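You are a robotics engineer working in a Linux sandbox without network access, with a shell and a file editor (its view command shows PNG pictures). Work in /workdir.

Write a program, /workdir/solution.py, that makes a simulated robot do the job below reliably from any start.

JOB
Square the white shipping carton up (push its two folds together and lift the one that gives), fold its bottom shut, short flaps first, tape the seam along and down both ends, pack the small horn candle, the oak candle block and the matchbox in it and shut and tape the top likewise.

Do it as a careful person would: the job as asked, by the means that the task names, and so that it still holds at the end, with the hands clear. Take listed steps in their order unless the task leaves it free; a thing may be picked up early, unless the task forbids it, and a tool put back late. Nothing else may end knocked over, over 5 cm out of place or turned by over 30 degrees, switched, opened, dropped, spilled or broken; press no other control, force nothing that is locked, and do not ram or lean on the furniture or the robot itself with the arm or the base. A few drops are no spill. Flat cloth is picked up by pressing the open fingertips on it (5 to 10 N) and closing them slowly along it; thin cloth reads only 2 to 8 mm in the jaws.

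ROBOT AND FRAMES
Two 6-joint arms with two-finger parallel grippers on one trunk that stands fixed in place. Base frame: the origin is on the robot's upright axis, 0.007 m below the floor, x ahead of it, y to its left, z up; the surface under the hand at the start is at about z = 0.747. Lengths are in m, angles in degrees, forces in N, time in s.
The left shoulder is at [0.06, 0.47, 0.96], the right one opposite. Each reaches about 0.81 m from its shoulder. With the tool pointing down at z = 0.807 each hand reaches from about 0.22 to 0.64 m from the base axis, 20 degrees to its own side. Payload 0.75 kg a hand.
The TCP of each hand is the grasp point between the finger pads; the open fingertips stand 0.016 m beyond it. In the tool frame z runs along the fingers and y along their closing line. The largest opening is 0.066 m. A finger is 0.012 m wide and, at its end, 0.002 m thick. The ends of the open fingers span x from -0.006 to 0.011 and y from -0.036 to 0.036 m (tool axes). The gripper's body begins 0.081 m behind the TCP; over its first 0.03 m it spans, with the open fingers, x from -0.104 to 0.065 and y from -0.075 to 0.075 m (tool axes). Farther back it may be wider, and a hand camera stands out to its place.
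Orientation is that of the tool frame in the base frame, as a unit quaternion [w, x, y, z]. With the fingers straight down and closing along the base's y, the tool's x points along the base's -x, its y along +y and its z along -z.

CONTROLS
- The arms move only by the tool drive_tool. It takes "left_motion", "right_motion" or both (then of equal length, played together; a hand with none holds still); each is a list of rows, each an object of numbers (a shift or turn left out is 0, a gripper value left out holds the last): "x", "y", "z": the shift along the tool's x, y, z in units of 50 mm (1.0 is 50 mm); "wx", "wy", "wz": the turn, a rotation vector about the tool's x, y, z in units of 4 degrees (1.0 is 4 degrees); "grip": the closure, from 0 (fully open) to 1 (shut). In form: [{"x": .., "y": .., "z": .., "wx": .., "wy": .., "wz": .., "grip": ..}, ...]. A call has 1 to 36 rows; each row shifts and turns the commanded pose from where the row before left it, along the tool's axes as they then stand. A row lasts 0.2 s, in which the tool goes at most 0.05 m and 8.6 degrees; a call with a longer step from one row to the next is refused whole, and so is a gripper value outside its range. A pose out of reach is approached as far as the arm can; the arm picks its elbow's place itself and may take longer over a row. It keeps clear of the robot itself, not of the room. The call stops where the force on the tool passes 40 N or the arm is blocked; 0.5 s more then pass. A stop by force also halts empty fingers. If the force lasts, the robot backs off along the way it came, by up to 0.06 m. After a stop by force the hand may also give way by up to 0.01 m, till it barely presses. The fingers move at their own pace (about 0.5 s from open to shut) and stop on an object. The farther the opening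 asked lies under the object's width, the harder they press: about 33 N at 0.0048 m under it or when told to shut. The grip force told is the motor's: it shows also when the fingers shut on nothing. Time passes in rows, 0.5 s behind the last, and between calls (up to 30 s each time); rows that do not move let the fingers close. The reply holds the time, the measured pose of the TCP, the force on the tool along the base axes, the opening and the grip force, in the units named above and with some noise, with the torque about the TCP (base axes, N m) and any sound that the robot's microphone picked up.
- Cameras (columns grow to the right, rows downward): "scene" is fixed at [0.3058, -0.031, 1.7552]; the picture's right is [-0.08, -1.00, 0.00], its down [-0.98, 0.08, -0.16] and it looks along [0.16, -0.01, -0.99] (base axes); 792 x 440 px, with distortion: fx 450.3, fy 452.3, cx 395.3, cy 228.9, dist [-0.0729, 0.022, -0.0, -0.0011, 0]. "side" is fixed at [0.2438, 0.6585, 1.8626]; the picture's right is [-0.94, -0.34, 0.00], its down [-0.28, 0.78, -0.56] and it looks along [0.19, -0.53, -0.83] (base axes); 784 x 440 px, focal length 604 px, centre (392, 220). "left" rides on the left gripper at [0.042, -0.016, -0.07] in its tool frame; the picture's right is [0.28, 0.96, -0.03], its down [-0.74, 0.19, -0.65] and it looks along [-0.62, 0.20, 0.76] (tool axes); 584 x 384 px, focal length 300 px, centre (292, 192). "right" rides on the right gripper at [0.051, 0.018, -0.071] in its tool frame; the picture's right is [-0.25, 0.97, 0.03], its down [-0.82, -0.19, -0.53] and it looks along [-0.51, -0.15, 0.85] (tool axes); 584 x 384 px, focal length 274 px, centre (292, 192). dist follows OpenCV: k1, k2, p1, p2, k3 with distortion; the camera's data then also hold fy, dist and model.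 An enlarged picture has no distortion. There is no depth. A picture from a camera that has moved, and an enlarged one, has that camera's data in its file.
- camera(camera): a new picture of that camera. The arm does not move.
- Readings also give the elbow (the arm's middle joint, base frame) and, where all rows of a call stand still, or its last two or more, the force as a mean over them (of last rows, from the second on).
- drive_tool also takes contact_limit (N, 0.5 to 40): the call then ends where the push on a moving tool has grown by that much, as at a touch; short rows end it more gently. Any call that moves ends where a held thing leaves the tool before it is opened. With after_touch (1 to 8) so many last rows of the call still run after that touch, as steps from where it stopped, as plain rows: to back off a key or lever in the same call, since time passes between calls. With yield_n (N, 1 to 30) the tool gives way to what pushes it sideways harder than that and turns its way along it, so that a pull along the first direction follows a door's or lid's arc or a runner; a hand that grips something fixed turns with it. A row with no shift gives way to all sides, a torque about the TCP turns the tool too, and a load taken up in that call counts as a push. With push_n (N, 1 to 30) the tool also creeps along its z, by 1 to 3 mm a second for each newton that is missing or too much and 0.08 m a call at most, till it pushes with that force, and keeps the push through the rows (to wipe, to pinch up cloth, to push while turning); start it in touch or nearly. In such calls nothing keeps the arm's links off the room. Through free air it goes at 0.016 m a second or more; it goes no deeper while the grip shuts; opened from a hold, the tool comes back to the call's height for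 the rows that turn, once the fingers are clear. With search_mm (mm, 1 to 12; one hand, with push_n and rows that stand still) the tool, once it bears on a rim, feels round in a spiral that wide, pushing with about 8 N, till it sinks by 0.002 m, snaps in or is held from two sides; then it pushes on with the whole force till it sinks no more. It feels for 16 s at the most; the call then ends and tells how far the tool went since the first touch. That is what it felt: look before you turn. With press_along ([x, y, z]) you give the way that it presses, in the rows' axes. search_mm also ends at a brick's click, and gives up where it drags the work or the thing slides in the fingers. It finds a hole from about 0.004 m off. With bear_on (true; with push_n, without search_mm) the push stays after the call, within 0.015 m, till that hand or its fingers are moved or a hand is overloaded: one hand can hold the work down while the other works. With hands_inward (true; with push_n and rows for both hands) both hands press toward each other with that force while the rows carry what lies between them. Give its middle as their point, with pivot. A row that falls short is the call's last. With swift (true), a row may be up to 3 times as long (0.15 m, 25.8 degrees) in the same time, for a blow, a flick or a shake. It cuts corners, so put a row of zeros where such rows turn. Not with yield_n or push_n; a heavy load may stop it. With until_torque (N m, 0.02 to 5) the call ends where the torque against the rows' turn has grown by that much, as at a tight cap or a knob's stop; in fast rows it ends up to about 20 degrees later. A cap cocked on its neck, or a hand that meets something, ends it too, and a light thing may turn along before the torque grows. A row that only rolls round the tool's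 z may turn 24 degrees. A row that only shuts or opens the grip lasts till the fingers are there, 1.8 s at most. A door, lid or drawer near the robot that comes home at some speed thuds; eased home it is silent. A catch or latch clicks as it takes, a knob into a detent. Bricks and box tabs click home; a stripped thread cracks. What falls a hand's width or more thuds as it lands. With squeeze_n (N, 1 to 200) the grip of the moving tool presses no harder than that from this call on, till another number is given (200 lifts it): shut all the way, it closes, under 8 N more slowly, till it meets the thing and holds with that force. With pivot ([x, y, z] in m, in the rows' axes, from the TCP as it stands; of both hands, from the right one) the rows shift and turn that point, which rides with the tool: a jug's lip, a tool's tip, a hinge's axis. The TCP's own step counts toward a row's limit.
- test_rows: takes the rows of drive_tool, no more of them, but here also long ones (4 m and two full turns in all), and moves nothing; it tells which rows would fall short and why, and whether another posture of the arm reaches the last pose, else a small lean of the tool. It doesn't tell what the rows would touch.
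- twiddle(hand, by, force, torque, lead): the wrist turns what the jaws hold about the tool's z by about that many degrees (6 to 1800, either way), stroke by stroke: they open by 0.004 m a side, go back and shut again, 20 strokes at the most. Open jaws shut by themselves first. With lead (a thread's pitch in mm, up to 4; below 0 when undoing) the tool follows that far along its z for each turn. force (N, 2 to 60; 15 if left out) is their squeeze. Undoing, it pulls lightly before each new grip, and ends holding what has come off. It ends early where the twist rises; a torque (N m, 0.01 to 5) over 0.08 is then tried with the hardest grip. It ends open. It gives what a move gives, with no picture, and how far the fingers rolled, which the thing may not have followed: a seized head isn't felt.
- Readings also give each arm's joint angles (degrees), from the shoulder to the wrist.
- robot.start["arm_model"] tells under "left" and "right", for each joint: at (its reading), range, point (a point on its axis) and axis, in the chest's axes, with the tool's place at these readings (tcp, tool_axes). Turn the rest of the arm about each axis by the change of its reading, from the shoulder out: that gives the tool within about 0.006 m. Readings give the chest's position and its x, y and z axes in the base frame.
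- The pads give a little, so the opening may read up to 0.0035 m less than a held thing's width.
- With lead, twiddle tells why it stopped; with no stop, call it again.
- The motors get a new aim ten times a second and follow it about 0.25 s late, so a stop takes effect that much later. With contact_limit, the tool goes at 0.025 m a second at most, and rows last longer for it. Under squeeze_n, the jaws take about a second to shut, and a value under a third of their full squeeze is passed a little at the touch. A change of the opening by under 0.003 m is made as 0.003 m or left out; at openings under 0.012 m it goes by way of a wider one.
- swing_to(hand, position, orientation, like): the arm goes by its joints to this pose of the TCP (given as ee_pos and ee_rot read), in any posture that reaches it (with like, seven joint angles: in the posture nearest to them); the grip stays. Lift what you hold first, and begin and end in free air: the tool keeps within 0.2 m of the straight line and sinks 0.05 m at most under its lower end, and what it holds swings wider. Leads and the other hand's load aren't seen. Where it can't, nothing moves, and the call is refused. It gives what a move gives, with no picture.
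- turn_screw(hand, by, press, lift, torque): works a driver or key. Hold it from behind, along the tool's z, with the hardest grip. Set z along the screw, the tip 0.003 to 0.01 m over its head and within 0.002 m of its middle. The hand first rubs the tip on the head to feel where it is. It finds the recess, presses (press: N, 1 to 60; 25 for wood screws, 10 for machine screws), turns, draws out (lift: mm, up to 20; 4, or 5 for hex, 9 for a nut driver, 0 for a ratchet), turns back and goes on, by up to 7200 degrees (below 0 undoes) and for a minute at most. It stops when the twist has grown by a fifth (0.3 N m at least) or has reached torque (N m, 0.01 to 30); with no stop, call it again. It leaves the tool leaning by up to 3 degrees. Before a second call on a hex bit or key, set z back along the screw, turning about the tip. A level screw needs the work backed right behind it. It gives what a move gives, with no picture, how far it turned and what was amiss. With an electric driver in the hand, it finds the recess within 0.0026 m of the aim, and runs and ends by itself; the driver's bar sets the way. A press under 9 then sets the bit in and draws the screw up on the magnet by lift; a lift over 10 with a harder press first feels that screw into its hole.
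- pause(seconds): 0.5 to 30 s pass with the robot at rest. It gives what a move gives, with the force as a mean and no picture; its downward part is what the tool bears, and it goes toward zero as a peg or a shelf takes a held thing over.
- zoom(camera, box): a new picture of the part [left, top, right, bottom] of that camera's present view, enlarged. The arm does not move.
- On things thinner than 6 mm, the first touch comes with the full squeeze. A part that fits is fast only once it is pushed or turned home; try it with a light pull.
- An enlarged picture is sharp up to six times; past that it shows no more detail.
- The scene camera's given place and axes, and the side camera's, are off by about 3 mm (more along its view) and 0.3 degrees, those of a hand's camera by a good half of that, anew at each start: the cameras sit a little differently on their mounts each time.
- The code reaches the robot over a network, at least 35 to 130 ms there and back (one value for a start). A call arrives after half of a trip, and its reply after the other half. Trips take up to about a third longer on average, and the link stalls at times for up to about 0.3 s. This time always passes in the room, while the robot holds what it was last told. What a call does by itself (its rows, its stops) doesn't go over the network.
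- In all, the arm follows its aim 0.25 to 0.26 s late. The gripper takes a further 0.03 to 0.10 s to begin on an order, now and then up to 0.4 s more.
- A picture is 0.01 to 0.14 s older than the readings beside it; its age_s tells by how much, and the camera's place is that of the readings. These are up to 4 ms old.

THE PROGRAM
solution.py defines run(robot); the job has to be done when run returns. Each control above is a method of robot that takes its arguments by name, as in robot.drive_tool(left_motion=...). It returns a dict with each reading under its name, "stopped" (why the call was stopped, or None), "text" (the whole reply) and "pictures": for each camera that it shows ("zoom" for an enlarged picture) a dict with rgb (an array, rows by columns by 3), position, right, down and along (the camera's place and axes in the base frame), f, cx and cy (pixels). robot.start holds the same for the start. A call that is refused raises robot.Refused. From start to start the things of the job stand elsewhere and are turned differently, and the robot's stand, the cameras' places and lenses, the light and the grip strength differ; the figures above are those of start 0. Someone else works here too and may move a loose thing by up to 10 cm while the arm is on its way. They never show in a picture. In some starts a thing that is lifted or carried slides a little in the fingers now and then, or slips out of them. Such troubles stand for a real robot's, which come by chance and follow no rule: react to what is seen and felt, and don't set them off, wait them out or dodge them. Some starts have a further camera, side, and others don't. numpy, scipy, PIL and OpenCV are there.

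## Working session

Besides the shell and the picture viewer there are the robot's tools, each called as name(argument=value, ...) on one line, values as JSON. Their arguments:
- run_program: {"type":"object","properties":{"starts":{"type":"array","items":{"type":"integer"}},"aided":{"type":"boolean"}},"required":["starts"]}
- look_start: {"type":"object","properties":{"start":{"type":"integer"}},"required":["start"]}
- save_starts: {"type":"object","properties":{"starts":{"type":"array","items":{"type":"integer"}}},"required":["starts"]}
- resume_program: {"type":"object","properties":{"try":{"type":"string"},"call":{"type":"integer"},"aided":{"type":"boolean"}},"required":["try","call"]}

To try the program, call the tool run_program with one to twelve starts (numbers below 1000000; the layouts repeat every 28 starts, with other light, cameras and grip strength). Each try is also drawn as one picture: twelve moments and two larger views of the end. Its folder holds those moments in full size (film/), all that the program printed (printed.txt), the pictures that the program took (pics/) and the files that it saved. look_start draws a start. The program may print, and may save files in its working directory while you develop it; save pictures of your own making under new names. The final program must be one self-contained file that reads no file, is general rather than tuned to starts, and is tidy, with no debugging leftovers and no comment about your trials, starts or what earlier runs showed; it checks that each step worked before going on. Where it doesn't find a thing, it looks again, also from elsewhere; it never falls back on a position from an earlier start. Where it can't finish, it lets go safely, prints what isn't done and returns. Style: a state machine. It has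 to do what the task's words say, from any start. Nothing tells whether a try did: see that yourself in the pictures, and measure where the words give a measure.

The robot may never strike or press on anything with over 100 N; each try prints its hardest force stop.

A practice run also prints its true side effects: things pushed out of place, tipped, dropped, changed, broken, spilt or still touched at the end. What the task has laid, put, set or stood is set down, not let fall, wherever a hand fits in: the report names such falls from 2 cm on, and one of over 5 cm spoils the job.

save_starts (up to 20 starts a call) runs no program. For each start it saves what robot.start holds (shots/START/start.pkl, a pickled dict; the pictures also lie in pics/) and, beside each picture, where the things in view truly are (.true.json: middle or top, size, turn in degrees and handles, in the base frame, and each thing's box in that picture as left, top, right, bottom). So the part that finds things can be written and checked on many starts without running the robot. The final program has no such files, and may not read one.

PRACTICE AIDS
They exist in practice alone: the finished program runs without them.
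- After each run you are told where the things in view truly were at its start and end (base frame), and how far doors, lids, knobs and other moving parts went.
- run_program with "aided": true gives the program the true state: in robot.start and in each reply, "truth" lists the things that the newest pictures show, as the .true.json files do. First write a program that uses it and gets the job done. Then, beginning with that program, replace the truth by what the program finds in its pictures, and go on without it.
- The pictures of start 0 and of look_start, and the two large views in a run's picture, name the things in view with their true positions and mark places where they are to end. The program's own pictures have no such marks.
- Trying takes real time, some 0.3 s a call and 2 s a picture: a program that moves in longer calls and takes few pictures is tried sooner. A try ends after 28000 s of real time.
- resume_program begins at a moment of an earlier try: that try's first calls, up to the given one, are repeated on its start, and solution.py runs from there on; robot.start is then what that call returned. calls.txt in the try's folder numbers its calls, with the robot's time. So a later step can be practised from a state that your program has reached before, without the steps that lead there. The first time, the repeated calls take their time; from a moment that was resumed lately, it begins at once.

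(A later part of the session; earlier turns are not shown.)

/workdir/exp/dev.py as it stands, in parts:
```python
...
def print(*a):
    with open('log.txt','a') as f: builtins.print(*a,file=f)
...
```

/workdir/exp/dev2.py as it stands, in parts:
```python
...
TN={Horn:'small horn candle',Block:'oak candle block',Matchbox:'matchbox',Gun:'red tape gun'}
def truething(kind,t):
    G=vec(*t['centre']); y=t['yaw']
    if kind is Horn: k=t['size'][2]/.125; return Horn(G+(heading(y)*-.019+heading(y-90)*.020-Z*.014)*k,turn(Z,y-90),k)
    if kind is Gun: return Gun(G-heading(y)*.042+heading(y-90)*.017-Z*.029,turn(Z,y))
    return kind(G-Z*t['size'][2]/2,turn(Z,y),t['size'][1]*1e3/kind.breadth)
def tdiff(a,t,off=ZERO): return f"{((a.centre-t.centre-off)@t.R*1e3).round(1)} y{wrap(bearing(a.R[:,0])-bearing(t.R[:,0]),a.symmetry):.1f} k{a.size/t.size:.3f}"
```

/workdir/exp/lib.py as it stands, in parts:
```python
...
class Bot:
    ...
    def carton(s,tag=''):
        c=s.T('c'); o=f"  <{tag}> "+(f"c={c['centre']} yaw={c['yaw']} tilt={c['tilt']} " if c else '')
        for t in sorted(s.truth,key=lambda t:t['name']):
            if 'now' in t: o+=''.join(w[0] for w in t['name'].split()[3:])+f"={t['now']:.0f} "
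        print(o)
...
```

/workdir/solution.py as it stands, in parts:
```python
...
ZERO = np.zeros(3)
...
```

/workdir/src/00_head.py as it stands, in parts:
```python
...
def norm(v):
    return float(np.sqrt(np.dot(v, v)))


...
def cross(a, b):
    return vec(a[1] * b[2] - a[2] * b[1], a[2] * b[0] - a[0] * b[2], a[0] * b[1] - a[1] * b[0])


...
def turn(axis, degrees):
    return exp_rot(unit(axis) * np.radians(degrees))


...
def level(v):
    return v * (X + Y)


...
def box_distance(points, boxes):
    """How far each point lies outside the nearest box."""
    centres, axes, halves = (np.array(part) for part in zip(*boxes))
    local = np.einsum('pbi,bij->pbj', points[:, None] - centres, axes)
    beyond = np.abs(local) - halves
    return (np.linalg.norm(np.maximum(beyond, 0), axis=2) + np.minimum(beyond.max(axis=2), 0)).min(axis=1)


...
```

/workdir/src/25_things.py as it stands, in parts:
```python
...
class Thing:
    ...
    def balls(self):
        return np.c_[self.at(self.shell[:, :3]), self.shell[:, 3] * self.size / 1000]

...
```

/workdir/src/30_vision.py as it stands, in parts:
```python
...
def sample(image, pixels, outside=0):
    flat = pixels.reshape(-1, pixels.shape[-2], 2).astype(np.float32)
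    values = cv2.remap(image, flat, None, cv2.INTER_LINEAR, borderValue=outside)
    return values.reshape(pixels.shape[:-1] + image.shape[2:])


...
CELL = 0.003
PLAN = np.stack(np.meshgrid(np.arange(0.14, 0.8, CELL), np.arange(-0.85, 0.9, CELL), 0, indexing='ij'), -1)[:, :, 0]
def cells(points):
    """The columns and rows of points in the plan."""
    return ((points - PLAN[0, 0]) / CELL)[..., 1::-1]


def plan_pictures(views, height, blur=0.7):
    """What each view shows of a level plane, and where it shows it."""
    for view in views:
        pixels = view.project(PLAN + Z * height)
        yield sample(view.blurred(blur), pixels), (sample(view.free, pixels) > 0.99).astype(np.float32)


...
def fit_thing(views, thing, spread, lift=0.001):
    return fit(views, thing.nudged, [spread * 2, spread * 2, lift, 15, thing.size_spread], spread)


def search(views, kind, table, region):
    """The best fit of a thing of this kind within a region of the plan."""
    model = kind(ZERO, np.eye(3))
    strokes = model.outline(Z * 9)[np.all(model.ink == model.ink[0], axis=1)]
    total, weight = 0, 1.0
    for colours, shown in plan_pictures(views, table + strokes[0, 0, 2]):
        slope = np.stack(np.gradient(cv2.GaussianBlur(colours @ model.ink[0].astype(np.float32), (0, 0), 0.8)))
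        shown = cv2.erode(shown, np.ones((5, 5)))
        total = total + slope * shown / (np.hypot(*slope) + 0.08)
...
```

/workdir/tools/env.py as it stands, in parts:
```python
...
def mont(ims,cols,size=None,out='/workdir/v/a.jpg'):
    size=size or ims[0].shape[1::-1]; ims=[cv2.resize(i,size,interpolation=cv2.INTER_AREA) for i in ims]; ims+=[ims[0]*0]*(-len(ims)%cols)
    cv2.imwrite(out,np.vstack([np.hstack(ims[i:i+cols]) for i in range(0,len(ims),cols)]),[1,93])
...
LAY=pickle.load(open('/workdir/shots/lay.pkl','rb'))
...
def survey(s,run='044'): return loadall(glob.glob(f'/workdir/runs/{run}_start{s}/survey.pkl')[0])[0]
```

View /workdir/v/a.jpg

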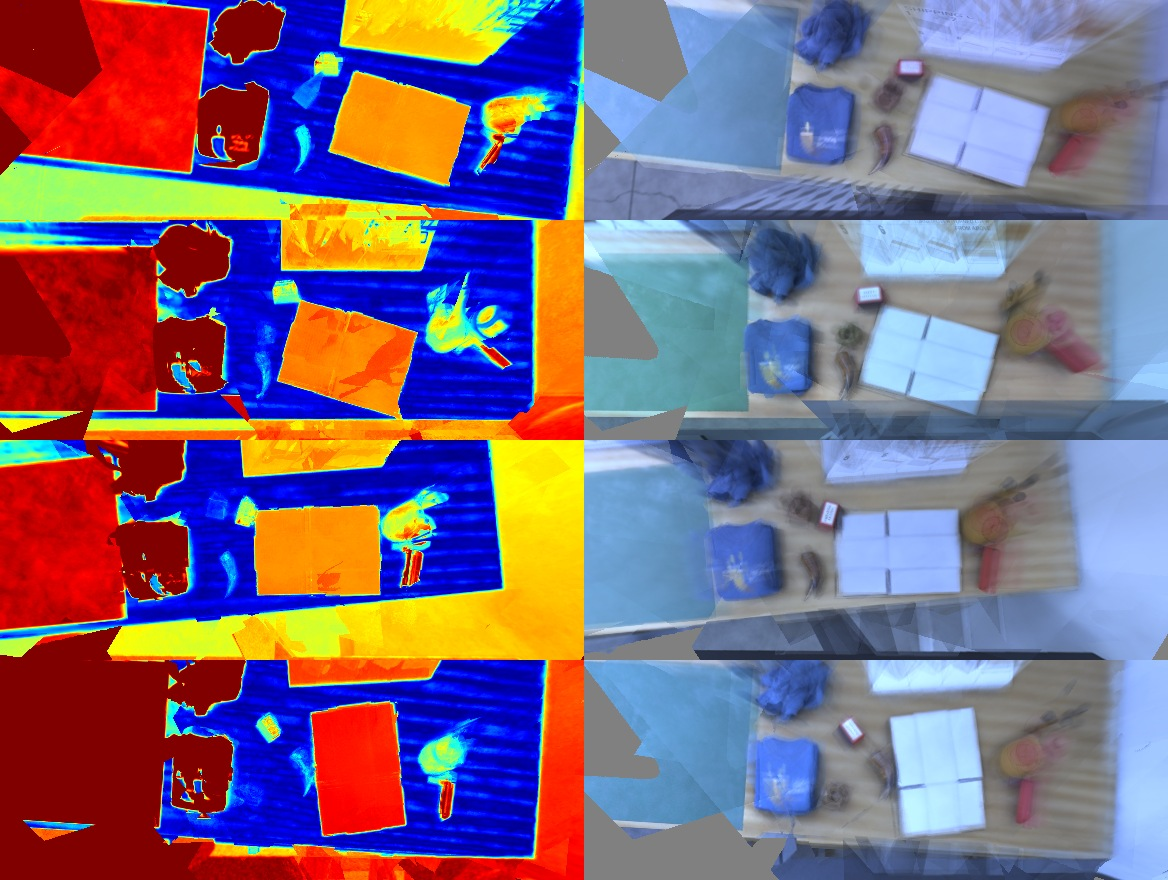

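```bash
cd /workdir && python3 - <<'E'
v=open('/workdir/src/30_vision.py').read()
v=v[:v.index("def search(views")]+'''def match_scores(views, strokes, ink, table, yaws):
    """How well level strokes match the views at each yaw and each spot of the plan."""
    total, weight = 0, 1.0
    for colours, shown in plan_pictures(views, table + strokes[..., 2].mean()):
        inked = cv2.morphologyEx(colours @ ink.astype(np.float32), cv2.MORPH_CLOSE, disc(0.006))
        slope = np.stack(np.gradient(cv2.GaussianBlur(inked, (0, 0), 0.9)))
        shown = cv2.erode(shown, disc(0.009))
        total = total + slope * shown / (np.hypot(*slope) + 0.06)
        weight = weight + shown
    slopes = total / weight
    inward = np.cross(Z, strokes[:, -1] - strokes[:, 0])
    inward = np.repeat(inward / np.linalg.norm(inward, axis=1)[:, None], 5, axis=0)
    half = int(np.linalg.norm(strokes, axis=2).max() / CELL) + 2
    scores = []
    for yaw in yaws:
        Q = turn(Z, yaw)
        stencil = np.zeros((2 * half + 1, 2 * half + 1, 2), np.float32)
        spots = np.round(strokes.reshape(-1, 3) @ Q.T / CELL).astype(int) + half
        np.add.at(stencil, (spots[:, 0], spots[:, 1]), (inward @ Q.T)[:, :2] / len(inward))
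        scores.append(sum(cv2.filter2D(slopes[k], -1, stencil[..., k]) for k in (0, 1)))
    return np.array(scores)


def search(views, kind, table, region):
    """The best fit of a thing of this kind within a region of the plan."""
    parts = kind(ZERO, np.eye(3)).parts(Z * 9000)
    yaws = range(0, kind.symmetry, 9)
    scores = sum(match_scores(views, strokes / 1000, ink, table, yaws) for strokes, ink in parts if ink is parts[0][1])
    score, best = scores.max(axis=0) * region, scores.argmax(axis=0)
    found = []
    for _ in range(4):
        spot = np.unravel_index(score.argmax(), score.shape)
        if found and score[spot] < 0.7 * found[0][0]:
            break
        for turned in (0, 22, 45, 67) if kind is Block else (0, -7, 7):
            guess = kind(PLAN[spot] + Z * table, turn(Z, yaws[best[spot]] + turned))
            found.append((score[spot], fit_thing(views, guess, 0.004)))
        score[np.linalg.norm(PLAN - PLAN[spot], axis=2) < 0.02] = 0
    if DEBUG: print([(round(float(a),2),round(b.support,2)) for a,b in found[::3]],round(float(score.max()),2),end=' ')
    return max(found, key=lambda f: f[0] * f[1].support)[1]


class Ground:
    """Where the table is bare, or will be once the loose things are gone, and where it is plain."""

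    def __init__(self, views, table, flat):
        beside = box_distance(PLAN.reshape(-1, 3) + Z * table, flat.boxes).reshape(PLAN.shape[:2])
        around = (beside > 0.015) & (beside < 0.085)
        pictures = list(zip(views, plan_pictures(views, table)))
        tints = []
        for view, (colours, shown) in pictures:
            wood = np.vstack([c[(s > 0) & around] for v, (c, s) in pictures if v.carrier is view.carrier])
            if len(wood) > 200:
                tints.append(np.where(shown[..., None] > 0, colours[..., 1:] - np.median(wood[:, 1:], axis=0), 9))
        tints = np.array(tints)
        order = np.argsort(np.linalg.norm(tints, axis=3), axis=0)
        pick = np.take_along_axis(order, np.sum(tints[..., 0] < 9, axis=0)[None] // 3, axis=0)
        tint = cv2.medianBlur(np.take_along_axis(tints, pick[..., None], axis=0)[0].astype(np.float32), 3)
        bare = ((np.linalg.norm(tint, axis=2) < 0.3) | (beside < 0.008)).astype(np.uint8)
        outlines = cv2.findContours(cv2.morphologyEx(bare, cv2.MORPH_OPEN, disc(0.006)), cv2.RETR_EXTERNAL,
                                    cv2.CHAIN_APPROX_SIMPLE)[0]
        self.bare = cv2.drawContours(bare * 0, [max(outlines, key=cv2.contourArea)], 0, 1, cv2.FILLED)
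        cloth = cv2.morphologyEx((tint[..., 1] < -0.95).astype(np.uint8), cv2.MORPH_OPEN, disc(0.015))
        self.bare[(cv2.morphologyEx(cloth, cv2.MORPH_CLOSE, disc(0.045)) > 0) & (bare == 0)] = 0
        self.plain = (cv2.morphologyEx(tint, cv2.MORPH_GRADIENT, disc(0.075)).max(axis=2) < 0.3) & (tint[..., 0] < 9)
        self.room = None
        self.add([])

    def add(self, things):
        """Counts the places of these loose things as bare."""
        for thing in things:
            for ball in thing.balls:
                cv2.circle(self.bare, cells(ball[:3]).astype(int).tolist(), int((ball[3] + 0.012) / CELL), 1, cv2.FILLED)
        inside, outside = (cv2.distanceTransform(part, cv2.DIST_L2, 5) for part in (self.bare, 1 - self.bare))
        self.room = (inside - outside) * CELL

    def margin(self, points):
        """How far the points lie inside the bare part."""
        return sample(self.room, cells(points)[None], -0.1)[0]
DEBUG=0
'''
v=v.replace('''def plan_pictures(''','''def disc(radius):
    return cv2.getStructuringElement(cv2.MORPH_ELLIPSE, (2 * round(radius / CELL) + 1,) * 2)


def plan_pictures(''')
open('/workdir/src/30_vision.py','w').write(v)
E
cat > /tmp/t2.py <<'E'
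exec(open('/workdir/tools/env.py').read()); ims=[]
for s in (2,5,12,13,14,17,19,26):
    b,T=survey(s); t=time.time(); G=Ground(b.survey,b.table,b.carton); F=[]
    for kind in (Gun,Matchbox,Block,Horn):
        off=level(b.carton.centre-LAY[s]['flat'][0]-.185*LAY[s]['flat'][1]); DEBUG=kind in(Horn,Gun)
        reg=G.room>(0 if kind is Horn else -.04)
        for o in F: reg&=cdist(PLAN.reshape(-1,3),level(o.balls[:,:3])).min(1).reshape(reg.shape)>.03
        f=search(b.survey,kind,b.table,reg); F.append(f.shape)
        if DEBUG: print(kind.name,s,tdiff(f.shape,truething(kind,T[TN[kind]]),off),round(f.support,2),round(time.time()-t,1))
    G.add(F); ims.append(np.dstack([G.bare*200,G.plain*np.uint8(120),G.bare*0])[::-1,::-1].copy())
mont(ims,3,(390,146))
E
python3 /tmp/t2.py | sed 's/np.float64//g'
```

```text
[(0.87, (0.73)), (0.66, (0.55)), (0.65, (0.54)), (0.63, (0.45))] 0.62 tape gun 2 [ 0.4 -0.7  1.4] y0.5 k1.000 0.73 5.5
[(0.39, (0.27)), (0.38, (0.52)), (0.34, (0.44)), (0.33, (0.23))] 0.32 horn candle 2 [ 0.8 -4.3 -2.1] y2.8 k0.978 0.52 11.0
[(0.8, (0.64)), (0.63, (0.51)), (0.57, (0.52))] 0.54 tape gun 5 [-0.6  0.6  0.5] y-1.1 k1.000 0.64 4.5
[(0.37, (0.47)), (0.34, (0.56)), (0.32, (0.23)), (0.3, (0.21))] 0.3 horn candle 5 [ 2.5 -3.9  2.7] y1.8 k0.958 0.62 9.7
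[(0.91, (0.69)), (0.68, (0.47)), (0.66, (0.46)), (0.65, (0.58))] 0.64 tape gun 12 [1.6 1.2 1.4] y-0.9 k1.000 0.69 5.2
[(0.43, (0.59)), (0.41, (0.24)), (0.37, (0.28)), (0.37, (0.26))] 0.36 horn candle 12 [ 0.6 -2.9  3.4] y1.8 k0.961 0.59 10.5
[(0.78, (0.68)), (0.57, (0.43)), (0.57, (0.51)), (0.57, (0.47))] 0.57 tape gun 13 [0.7 3.4 1. ] y-1.2 k0.999 0.68 5.2
[(0.39, (0.23)), (0.36, (0.29)), (0.35, (0.19)), (0.34, (0.2))] 0.34 horn candle 13 [-18.5   2.8   0.3] y-7.2 k0.845 0.39 10.6
[(0.77, (0.71)), (0.69, (0.41)), (0.64, (0.55)), (0.63, (0.52))] 0.63 tape gun 14 [1.9 0.1 0.7] y-0.8 k1.000 0.71 5.2
[(0.36, (0.45)), (0.33, (0.26)), (0.33, (0.24)), (0.32, (0.28))] 0.32 horn candle 14 [-8.5 -3.2 -1.1] y-4.0 k0.927 0.45 10.5
[(0.94, (0.68))] 0.65 tape gun 17 [1.  1.  1.7] y-0.9 k1.000 0.68 2.6
[(0.34, (0.19)), (0.31, (0.17)), (0.31, (0.17)), (0.3, (0.2))] 0.3 horn candle 17 [ 45.5 -54.3  -0.3] y155.6 k0.943 0.19 8.0
[(0.79, (0.64)), (0.62, (0.47)), (0.58, (0.5)), (0.57, (0.52))] 0.57 tape gun 19 [ 2.6 -0.6 -1.3] y-0.0 k1.000 0.64 5.2
[(0.36, (0.18)), (0.36, (0.23)), (0.34, (0.23)), (0.33, (0.21))] 0.32 horn candle 19 [  3.5 -26.9  -1.3] y-3.0 k1.034 0.23 10.5
[(0.85, (0.7)), (0.64, (0.57)), (0.64, (0.46)), (0.64, (0.54))] 0.61 tape gun 26 [ 0.9  1.  -0.8] y-0.3 k1.000 0.7 5.2
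[(0.37, (0.2)), (0.35, (0.21)), (0.32, (0.38)), (0.32, (0.28))] 0.32 horn candle 26 [-11.7  -1.2  -0.3] y-4.4 k0.911 0.43 10.5
```

View /workdir/v/a.jpg

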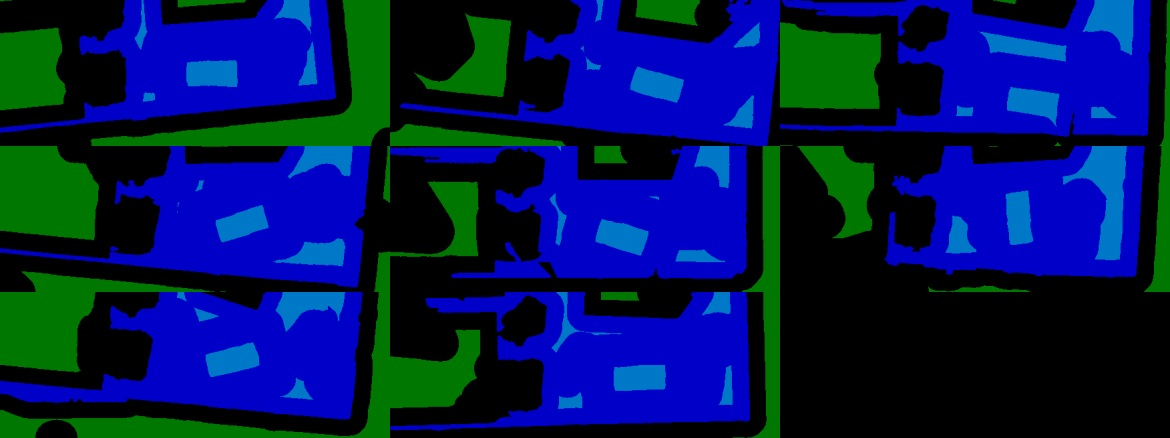

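```bash
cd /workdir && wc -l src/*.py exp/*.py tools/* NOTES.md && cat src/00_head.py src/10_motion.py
```

```text
   116 src/00_head.py
   188 src/10_motion.py
   120 src/20_carton.py
   121 src/25_things.py
   291 src/30_vision.py
   183 src/40_body.py
    80 src/50_watch.py
   145 exp/dev.py
    75 exp/dev2.py
    26 exp/e1.py
    22 exp/e2.py
    19 exp/e3.py
    20 exp/e4.py
    14 exp/e5.py
    29 exp/e6.py
    23 exp/e7.py
    18 exp/f1.py
    23 exp/f10.py
     9 exp/f11.py
    21 exp/f12.py
    20 exp/f2.py
    15 exp/f3.py
    27 exp/f4.py
    20 exp/f5.py
    15 exp/f6.py
    21 exp/f7.py
    18 exp/f8.py
    16 exp/f9.py
    27 exp/g1.py
    39 exp/g10.py
    58 exp/g11.py
    19 exp/g2.py
     9 exp/g3.py
    21 exp/g4.py
    24 exp/g5.py
    22 exp/g6.py
    31 exp/g7.py
    39 exp/g8.py
    21 exp/g9.py
    31 exp/h1.py
   142 exp/lib.py
     3 tools/b.sh
    53 tools/calfit.py
    24 tools/calmodel.py
    26 tools/env.py
    20 tools/fric.py
    17 tools/fric2.py
    11 tools/jerr.py
     4 tools/last.sh
    19 tools/layouts.py
     2 tools/mk.sh
    15 tools/mont.py
     7 tools/plot.py
    34 tools/rect.py
    16 tools/scan1.py
     4 tools/x.sh
    49 NOTES.md
  2482 total
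"""Sets a shipping carton up, tapes its bottom, packs it and tapes its top."""
import itertools
from collections import namedtuple
from functools import cached_property, lru_cache

import cv2
import numpy as np
from scipy.interpolate import CubicSpline
from scipy.spatial.distance import cdist
from scipy.spatial.transform import Rotation

X, Y, Z = np.eye(3)
ZERO = np.zeros(3)


class Trouble(Exception):
    """A step did not work."""


# ---------------------------------------------------------------- geometry

def vec(*values):
    return np.array(values, float)


def norm(v):
    return float(np.sqrt(np.dot(v, v)))


def unit(v):
    return v / norm(v)


def cos(degrees):
    return np.cos(np.radians(degrees))


def sin(degrees):
    return np.sin(np.radians(degrees))


def cross(a, b):
    return vec(a[1] * b[2] - a[2] * b[1], a[2] * b[0] - a[0] * b[2], a[0] * b[1] - a[1] * b[0])


def heading(degrees):
    return vec(cos(degrees), sin(degrees), 0)


def bearing(v):
    return float(np.degrees(np.arctan2(v[1], v[0])))


def wrap(degrees, period=360):
    return (degrees + period / 2) % period - period / 2


def exp_rot(v):
    return cv2.Rodrigues(np.asarray(v, float))[0]


def log_rot(R):
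    return Rotation.from_matrix(R).as_rotvec()


def turn(axis, degrees):
    return exp_rot(unit(axis) * np.radians(degrees))


def angle_between(R1, R2):
    return float(np.degrees(np.arccos(np.clip((np.sum(R1 * R2) - 1) / 2, -1, 1))))


def frame(z, x=None, y=None):
    """Axes with the given z, and x or y as near as can be to the given one."""
    z = unit(z)
    x = unit(cross(y, z)) if x is None else unit(x - z * (x @ z))
    return np.column_stack([x, cross(z, x), z])



def leaning(toward, lean):
    """Axes of a hand that points down and `lean` degrees toward that side, its bulky back up."""
    return frame(toward * sin(lean) - Z * cos(lean), y=cross(Z, toward))


def level(v):
    return v * (X + Y)


Box = namedtuple('Box', 'centre R half')


def box_distance(points, boxes):
    """How far each point lies outside the nearest box."""
    centres, axes, halves = (np.array(part) for part in zip(*boxes))
    local = np.einsum('pbi,bij->pbj', points[:, None] - centres, axes)
    beyond = np.abs(local) - halves
    return (np.linalg.norm(np.maximum(beyond, 0), axis=2) + np.minimum(beyond.max(axis=2), 0)).min(axis=1)


def shadowed(points, rays, boxes):
    """Whether the ray from each point meets a box."""
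    centres, axes, halves = (np.array(part) for part in zip(*boxes))
    local = np.einsum('pbi,bij->pbj', points[:, None] - centres, axes)
    way = np.einsum('pi,bij->pbj', rays, axes) + 1e-12
    enter, leave = -local / way - halves / np.abs(way), -local / way + halves / np.abs(way)
    return np.any(np.maximum(enter.max(axis=2), 0) < leave.min(axis=2), axis=1)


def ball_gap(a, b):
    return float((cdist(a[:, :3], b[:, :3]) - a[:, 3:] - b[:, 3]).min())


def box_gap(balls, boxes):
    return float((box_distance(balls[:, :3], boxes) - balls[:, 3]).min()) if boxes else 1.0

# ---------------------------------------------------------------- the arms

UPPER_ARM, FOREARM, HAND_LENGTH, ELBOW_CRANK = 0.3059, 0.3, 0.1997, np.radians(11.25)
TRUNK_LEAN = 0.5
JOINT_LIMITS = np.radians([[-170, 170], [-100, 67], [22, 174], [-170, 170], [-101, 122], [-171, 171]])
EASY_RANGE = np.radians([[-165, 165], [-95, 64], [38, 170], [-165, 165], [10, 119], [-166, 166]])
STIFFNESS = vec(82, 230, 280, 60, 120, 33)                     # N m per radian
SAG = np.radians([0, 0.15, 0.19, 0.8, 0.45, 1.0])              # per N m of the arm's weight
DEAD_BAND = np.radians([0.23, 0.03, 0.24, 0.12, 0.07, 0.26])   # what friction holds back
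LOAD_BAND = np.radians([0, 0.092, 0.05, 0.04, 0.04, 0.1])      # and per N m on the joint
OPEN = 0.066
TIP = vec(0.004, 0, 0.016)
# How far the joints' zeros, the shoulder's place and lean and the hand camera's place may be off.
ARM_ERRORS = np.r_[np.radians([0.8, 0.8, 0.8, 3, 1.2, 2.5]), [0.003] * 3, np.radians([0.3, 0.3]), [0.002] * 3]
# Which of an arm's balls belong together.
FINGER_PARTS = [slice(14, 24), slice(24, 34)]
ARM_PARTS = [slice(0, 7), slice(7, 14), slice(34, 48), slice(48, 53), slice(53, 58)]

# A pose of the TCP, with the jaws' opening and the force to press with at the point `at`.
Way = namedtuple('Way', 'p R opening force at', defaults=(None, ZERO, TIP))


def placed(point, R, opening=None, force=ZERO, at=TIP):
    """The way point that brings the point `at` of the tool to `point`."""
    return Way(point - R @ at, R, opening, force, at)


def swung(way, pivot, axis, degrees, step=ZERO):
    Q = turn(axis, degrees)
    return way._replace(p=pivot + Q @ (way.p - pivot) + step, R=Q @ way.R)


def backed(way, distance, step=ZERO):
    """The way point drawn back along the fingers, pressing on nothing."""
    return way._replace(p=way.p - way.R[:, 2] * distance + step, force=ZERO)


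def rot_y(a):
    c, s = np.cos(a), np.sin(a)
    return np.array([[c, 0, s], [0, 1, 0], [-s, 0, c]])


def rot_z(a):
    c, s = np.cos(a), np.sin(a)
    return np.array([[c, -s, 0], [s, c, 0], [0, 0, 1]])


@lru_cache(maxsize=64)
def hand_balls(opening):
    """Balls (x, y, z, radius in the tool frame) that fill the gripper."""
    finger = [(5, 1, 12, 5), (4, 4, 1, 8), (-4, 7, -14, 9), (8, 7, -14, 9), (-12, 10, -30, 11), (9, 10, -30, 11),
              (-19, 12, -45, 12), (15, 12, -45, 12), (-12, 14, -62, 12), (8, 14, -62, 12)]
    balls = [(x, side * (y + 500 * opening), z, r) for side in (-1, 1) for x, y, z, r in finger]
    balls += [(x, y, -85, 15) for x in (-12, 4) for y in (-63, -42, 42, 63)]
    balls += [(x, y, -85, 15) for x in (-22, 15) for y in (-20, 0, 20)]
    balls += [(x, y, z, 18) for x, z in ((-78, -118), (-97, -110)) for y in (-11, 11)]
    balls += [(-55, 0, -120, 15), (53, -16, -80, 14), (53, 16, -80, 14), (-10, 0, -115, 32), (0, 0, -155, 36),
              (0, 0, -200, 40)]
    return np.array(balls) / 1000


class Arm:
    """Kinematics of one arm, as its motors read it and as the cameras find it."""

    def __init__(self, name):
        self.name = name
        self.sign = -1 if name == 'left' else 1
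        self.shoulder = vec(0.06, -0.47 * self.sign, 0.96)
        self.error = np.zeros(len(ARM_ERRORS))
        self.bias = np.zeros(6)
        self.direction = np.zeros(6)
        self.load = None
        self.held = np.zeros((0, 4))
        self.read = self.q = self.command = self.way = None
        self.width = self.squeeze = 0.0
        self.force = self.torque = ZERO

    @property
    def error(self):
        return self._error

    @error.setter
    def error(self, values):
        self._error = values
        self.offsets, self.shift, lean, self.eye_error = np.split(values, [6, 9, 11])
        self.lean = exp_rot(np.r_[lean, 0]) @ turn(Y, TRUNK_LEAN)

    def chain(self, q):
        """TCP, tool axes, joint points and joint axes of the ideal arm."""
        s = self.sign
        base = rot_z(s * q[0])
        elbow = self.shoulder + base @ rot_y(q[1] + ELBOW_CRANK)[:, 2] * UPPER_ARM
        fore = base @ rot_y(q[1] + q[2])
        wrist = elbow + fore[:, 2] * FOREARM
        rolled = fore @ rot_z(s * q[3])
        R = rolled @ rot_y(q[4]) @ rot_z(s * q[5])
        points = np.array([self.shoulder, self.shoulder, elbow, wrist, wrist, wrist])
        axes = np.array([Z * s, base[:, 1], base[:, 1], fore[:, 2] * s, rolled[:, 1], R[:, 2] * s])
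        return wrist + R[:, 2] * HAND_LENGTH, R, points, axes

    def true_pose(self, q):
        p, R = self.chain(q + self.offsets)[:2]
        return self.shoulder + self.shift + self.lean @ (p - self.shoulder), self.lean @ R

    def pose(self):
        return self.true_pose(self.read)

    def point(self, at=TIP):
        p, R = self.pose()
        return p + R @ at

    def solve(self, way):
        """Joint readings for a true pose, or None where it is out of reach."""
        s = self.sign
        R = self.lean.T @ way.R
        w = self.lean.T @ (way.p - self.shoulder - self.shift) - R[:, 2] * HAND_LENGTH
        d = norm(w)
        if not 0.1 < d < UPPER_ARM + FOREARM:
            return None
        waist = np.arctan2(w[1], w[0])
        lift = (np.arctan2(np.hypot(w[0], w[1]), w[2]) - ELBOW_CRANK
                - np.arccos((UPPER_ARM ** 2 + d * d - FOREARM ** 2) / (2 * UPPER_ARM * d)))
        bend = np.pi + ELBOW_CRANK - np.arccos(
            (UPPER_ARM ** 2 + FOREARM ** 2 - d * d) / (2 * UPPER_ARM * FOREARM))
        M = (rot_z(waist) @ rot_y(lift + bend)).T @ R
        roll, spin = np.arctan2(M[1, 2], M[0, 2]), np.arctan2(M[2, 1], -M[2, 0])
        pitch = np.arccos(np.clip(M[2, 2], -1, 1))
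        q = vec(s * waist, lift, bend, s * roll, pitch, s * spin) - self.offsets
        return q if np.all(q > JOINT_LIMITS[:, 0]) and np.all(q < JOINT_LIMITS[:, 1]) else None

    def ease(self, way):
        """How many degrees the joints stay from their limits, from a stretched elbow and from a straight wrist."""
        q = self.solve(way)
        return -90 if q is None else float(np.degrees(np.minimum(q - EASY_RANGE[:, 0], EASY_RANGE[:, 1] - q).min()))

    def balls(self, q, opening=None):
        """Balls that fill the arm, and last what it holds, in the base frame."""
        p, R, points, _ = self.chain(q + self.offsets)
        local = np.vstack([hand_balls(self.width if opening is None else opening), self.held])
        t = np.linspace(0, 0.85, 7)[:, None]
        links = points[2] + np.vstack([(points[0] - points[2]) * t[::-1], (points[3] - points[2]) * t])
        centres = (np.vstack([links, p + local[:, :3] @ R.T]) - self.shoulder) @ self.lean.T
        return np.c_[centres + self.shoulder + self.shift, np.r_[np.full(14, 0.04), local[:, 3]]]

    def give(self, q, force, at):
        """How far the soft joints lag behind their command under weight and force."""
        p, R, points, axes = self.chain(q)

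        def torque(point, f):
            return np.sum(axes * np.cross(point - points, f), axis=1)

        elbow, wrist = points[2], points[3]
        weight = (torque(self.shoulder * 0.35 + elbow * 0.65, -7.85 * Z) * vec(1, 1, 0, 0, 0, 0)
                  + torque(elbow * 0.4 + wrist * 0.6, -6.87 * Z) * vec(1, 1, 1, 0, 0, 0)
                  + torque(wrist + R @ vec(-0.01, 0, 0.085), -7.85 * Z))
        outer = torque(p + R @ at, -force)
        if self.load is not None:
            outer += torque(p + R @ self.load[1], -Z * self.load[0])
        friction = (DEAD_BAND + LOAD_BAND * np.abs(weight + outer)) * self.direction
        return SAG * weight + outer / STIFFNESS - friction

    def aim(self, q, force, at):
        """The pose to command so that the joints come to rest at q."""
        self.direction = np.clip(self.direction + (q - self.q) / np.radians(0.12), -1, 1)
        self.q = q
        return self.chain(q - self.give(q, force, at) - self.bias)[:2]

    def take(self, reply):
        self.read = np.radians(np.delete(reply[self.name + '_joint angles'], 2))
        w, x, y, z = reply[self.name + '_ee_rot']
        self.read_pose = vec(*reply[self.name + '_ee_pos']), Rotation.from_quat([x, y, z, w]).as_matrix()
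        p, R, points, axes = self.chain(self.read)
        jacobian = np.cross(axes, p - points).T
        self.read = self.read + jacobian.T @ np.linalg.solve(
            jacobian @ jacobian.T + 0.01 * np.eye(3), self.read_pose[0] - p)
        self.width = reply[self.name + '_width']
        self.squeeze = reply[self.name + '_gripper_force']
        self.force = vec(*reply[self.name + '_ft_force'])
        self.torque = vec(*reply[self.name + '_ft_torque'])

    def stand(self):
        """Plan on from where the arm really is."""
        self.q = self.read
        self.way = Way(*self.pose())

    def shifted(self, step=ZERO, opening=None, force=ZERO):
        return Way(self.way.p + step, self.way.R, opening, force, self.way.at)
```

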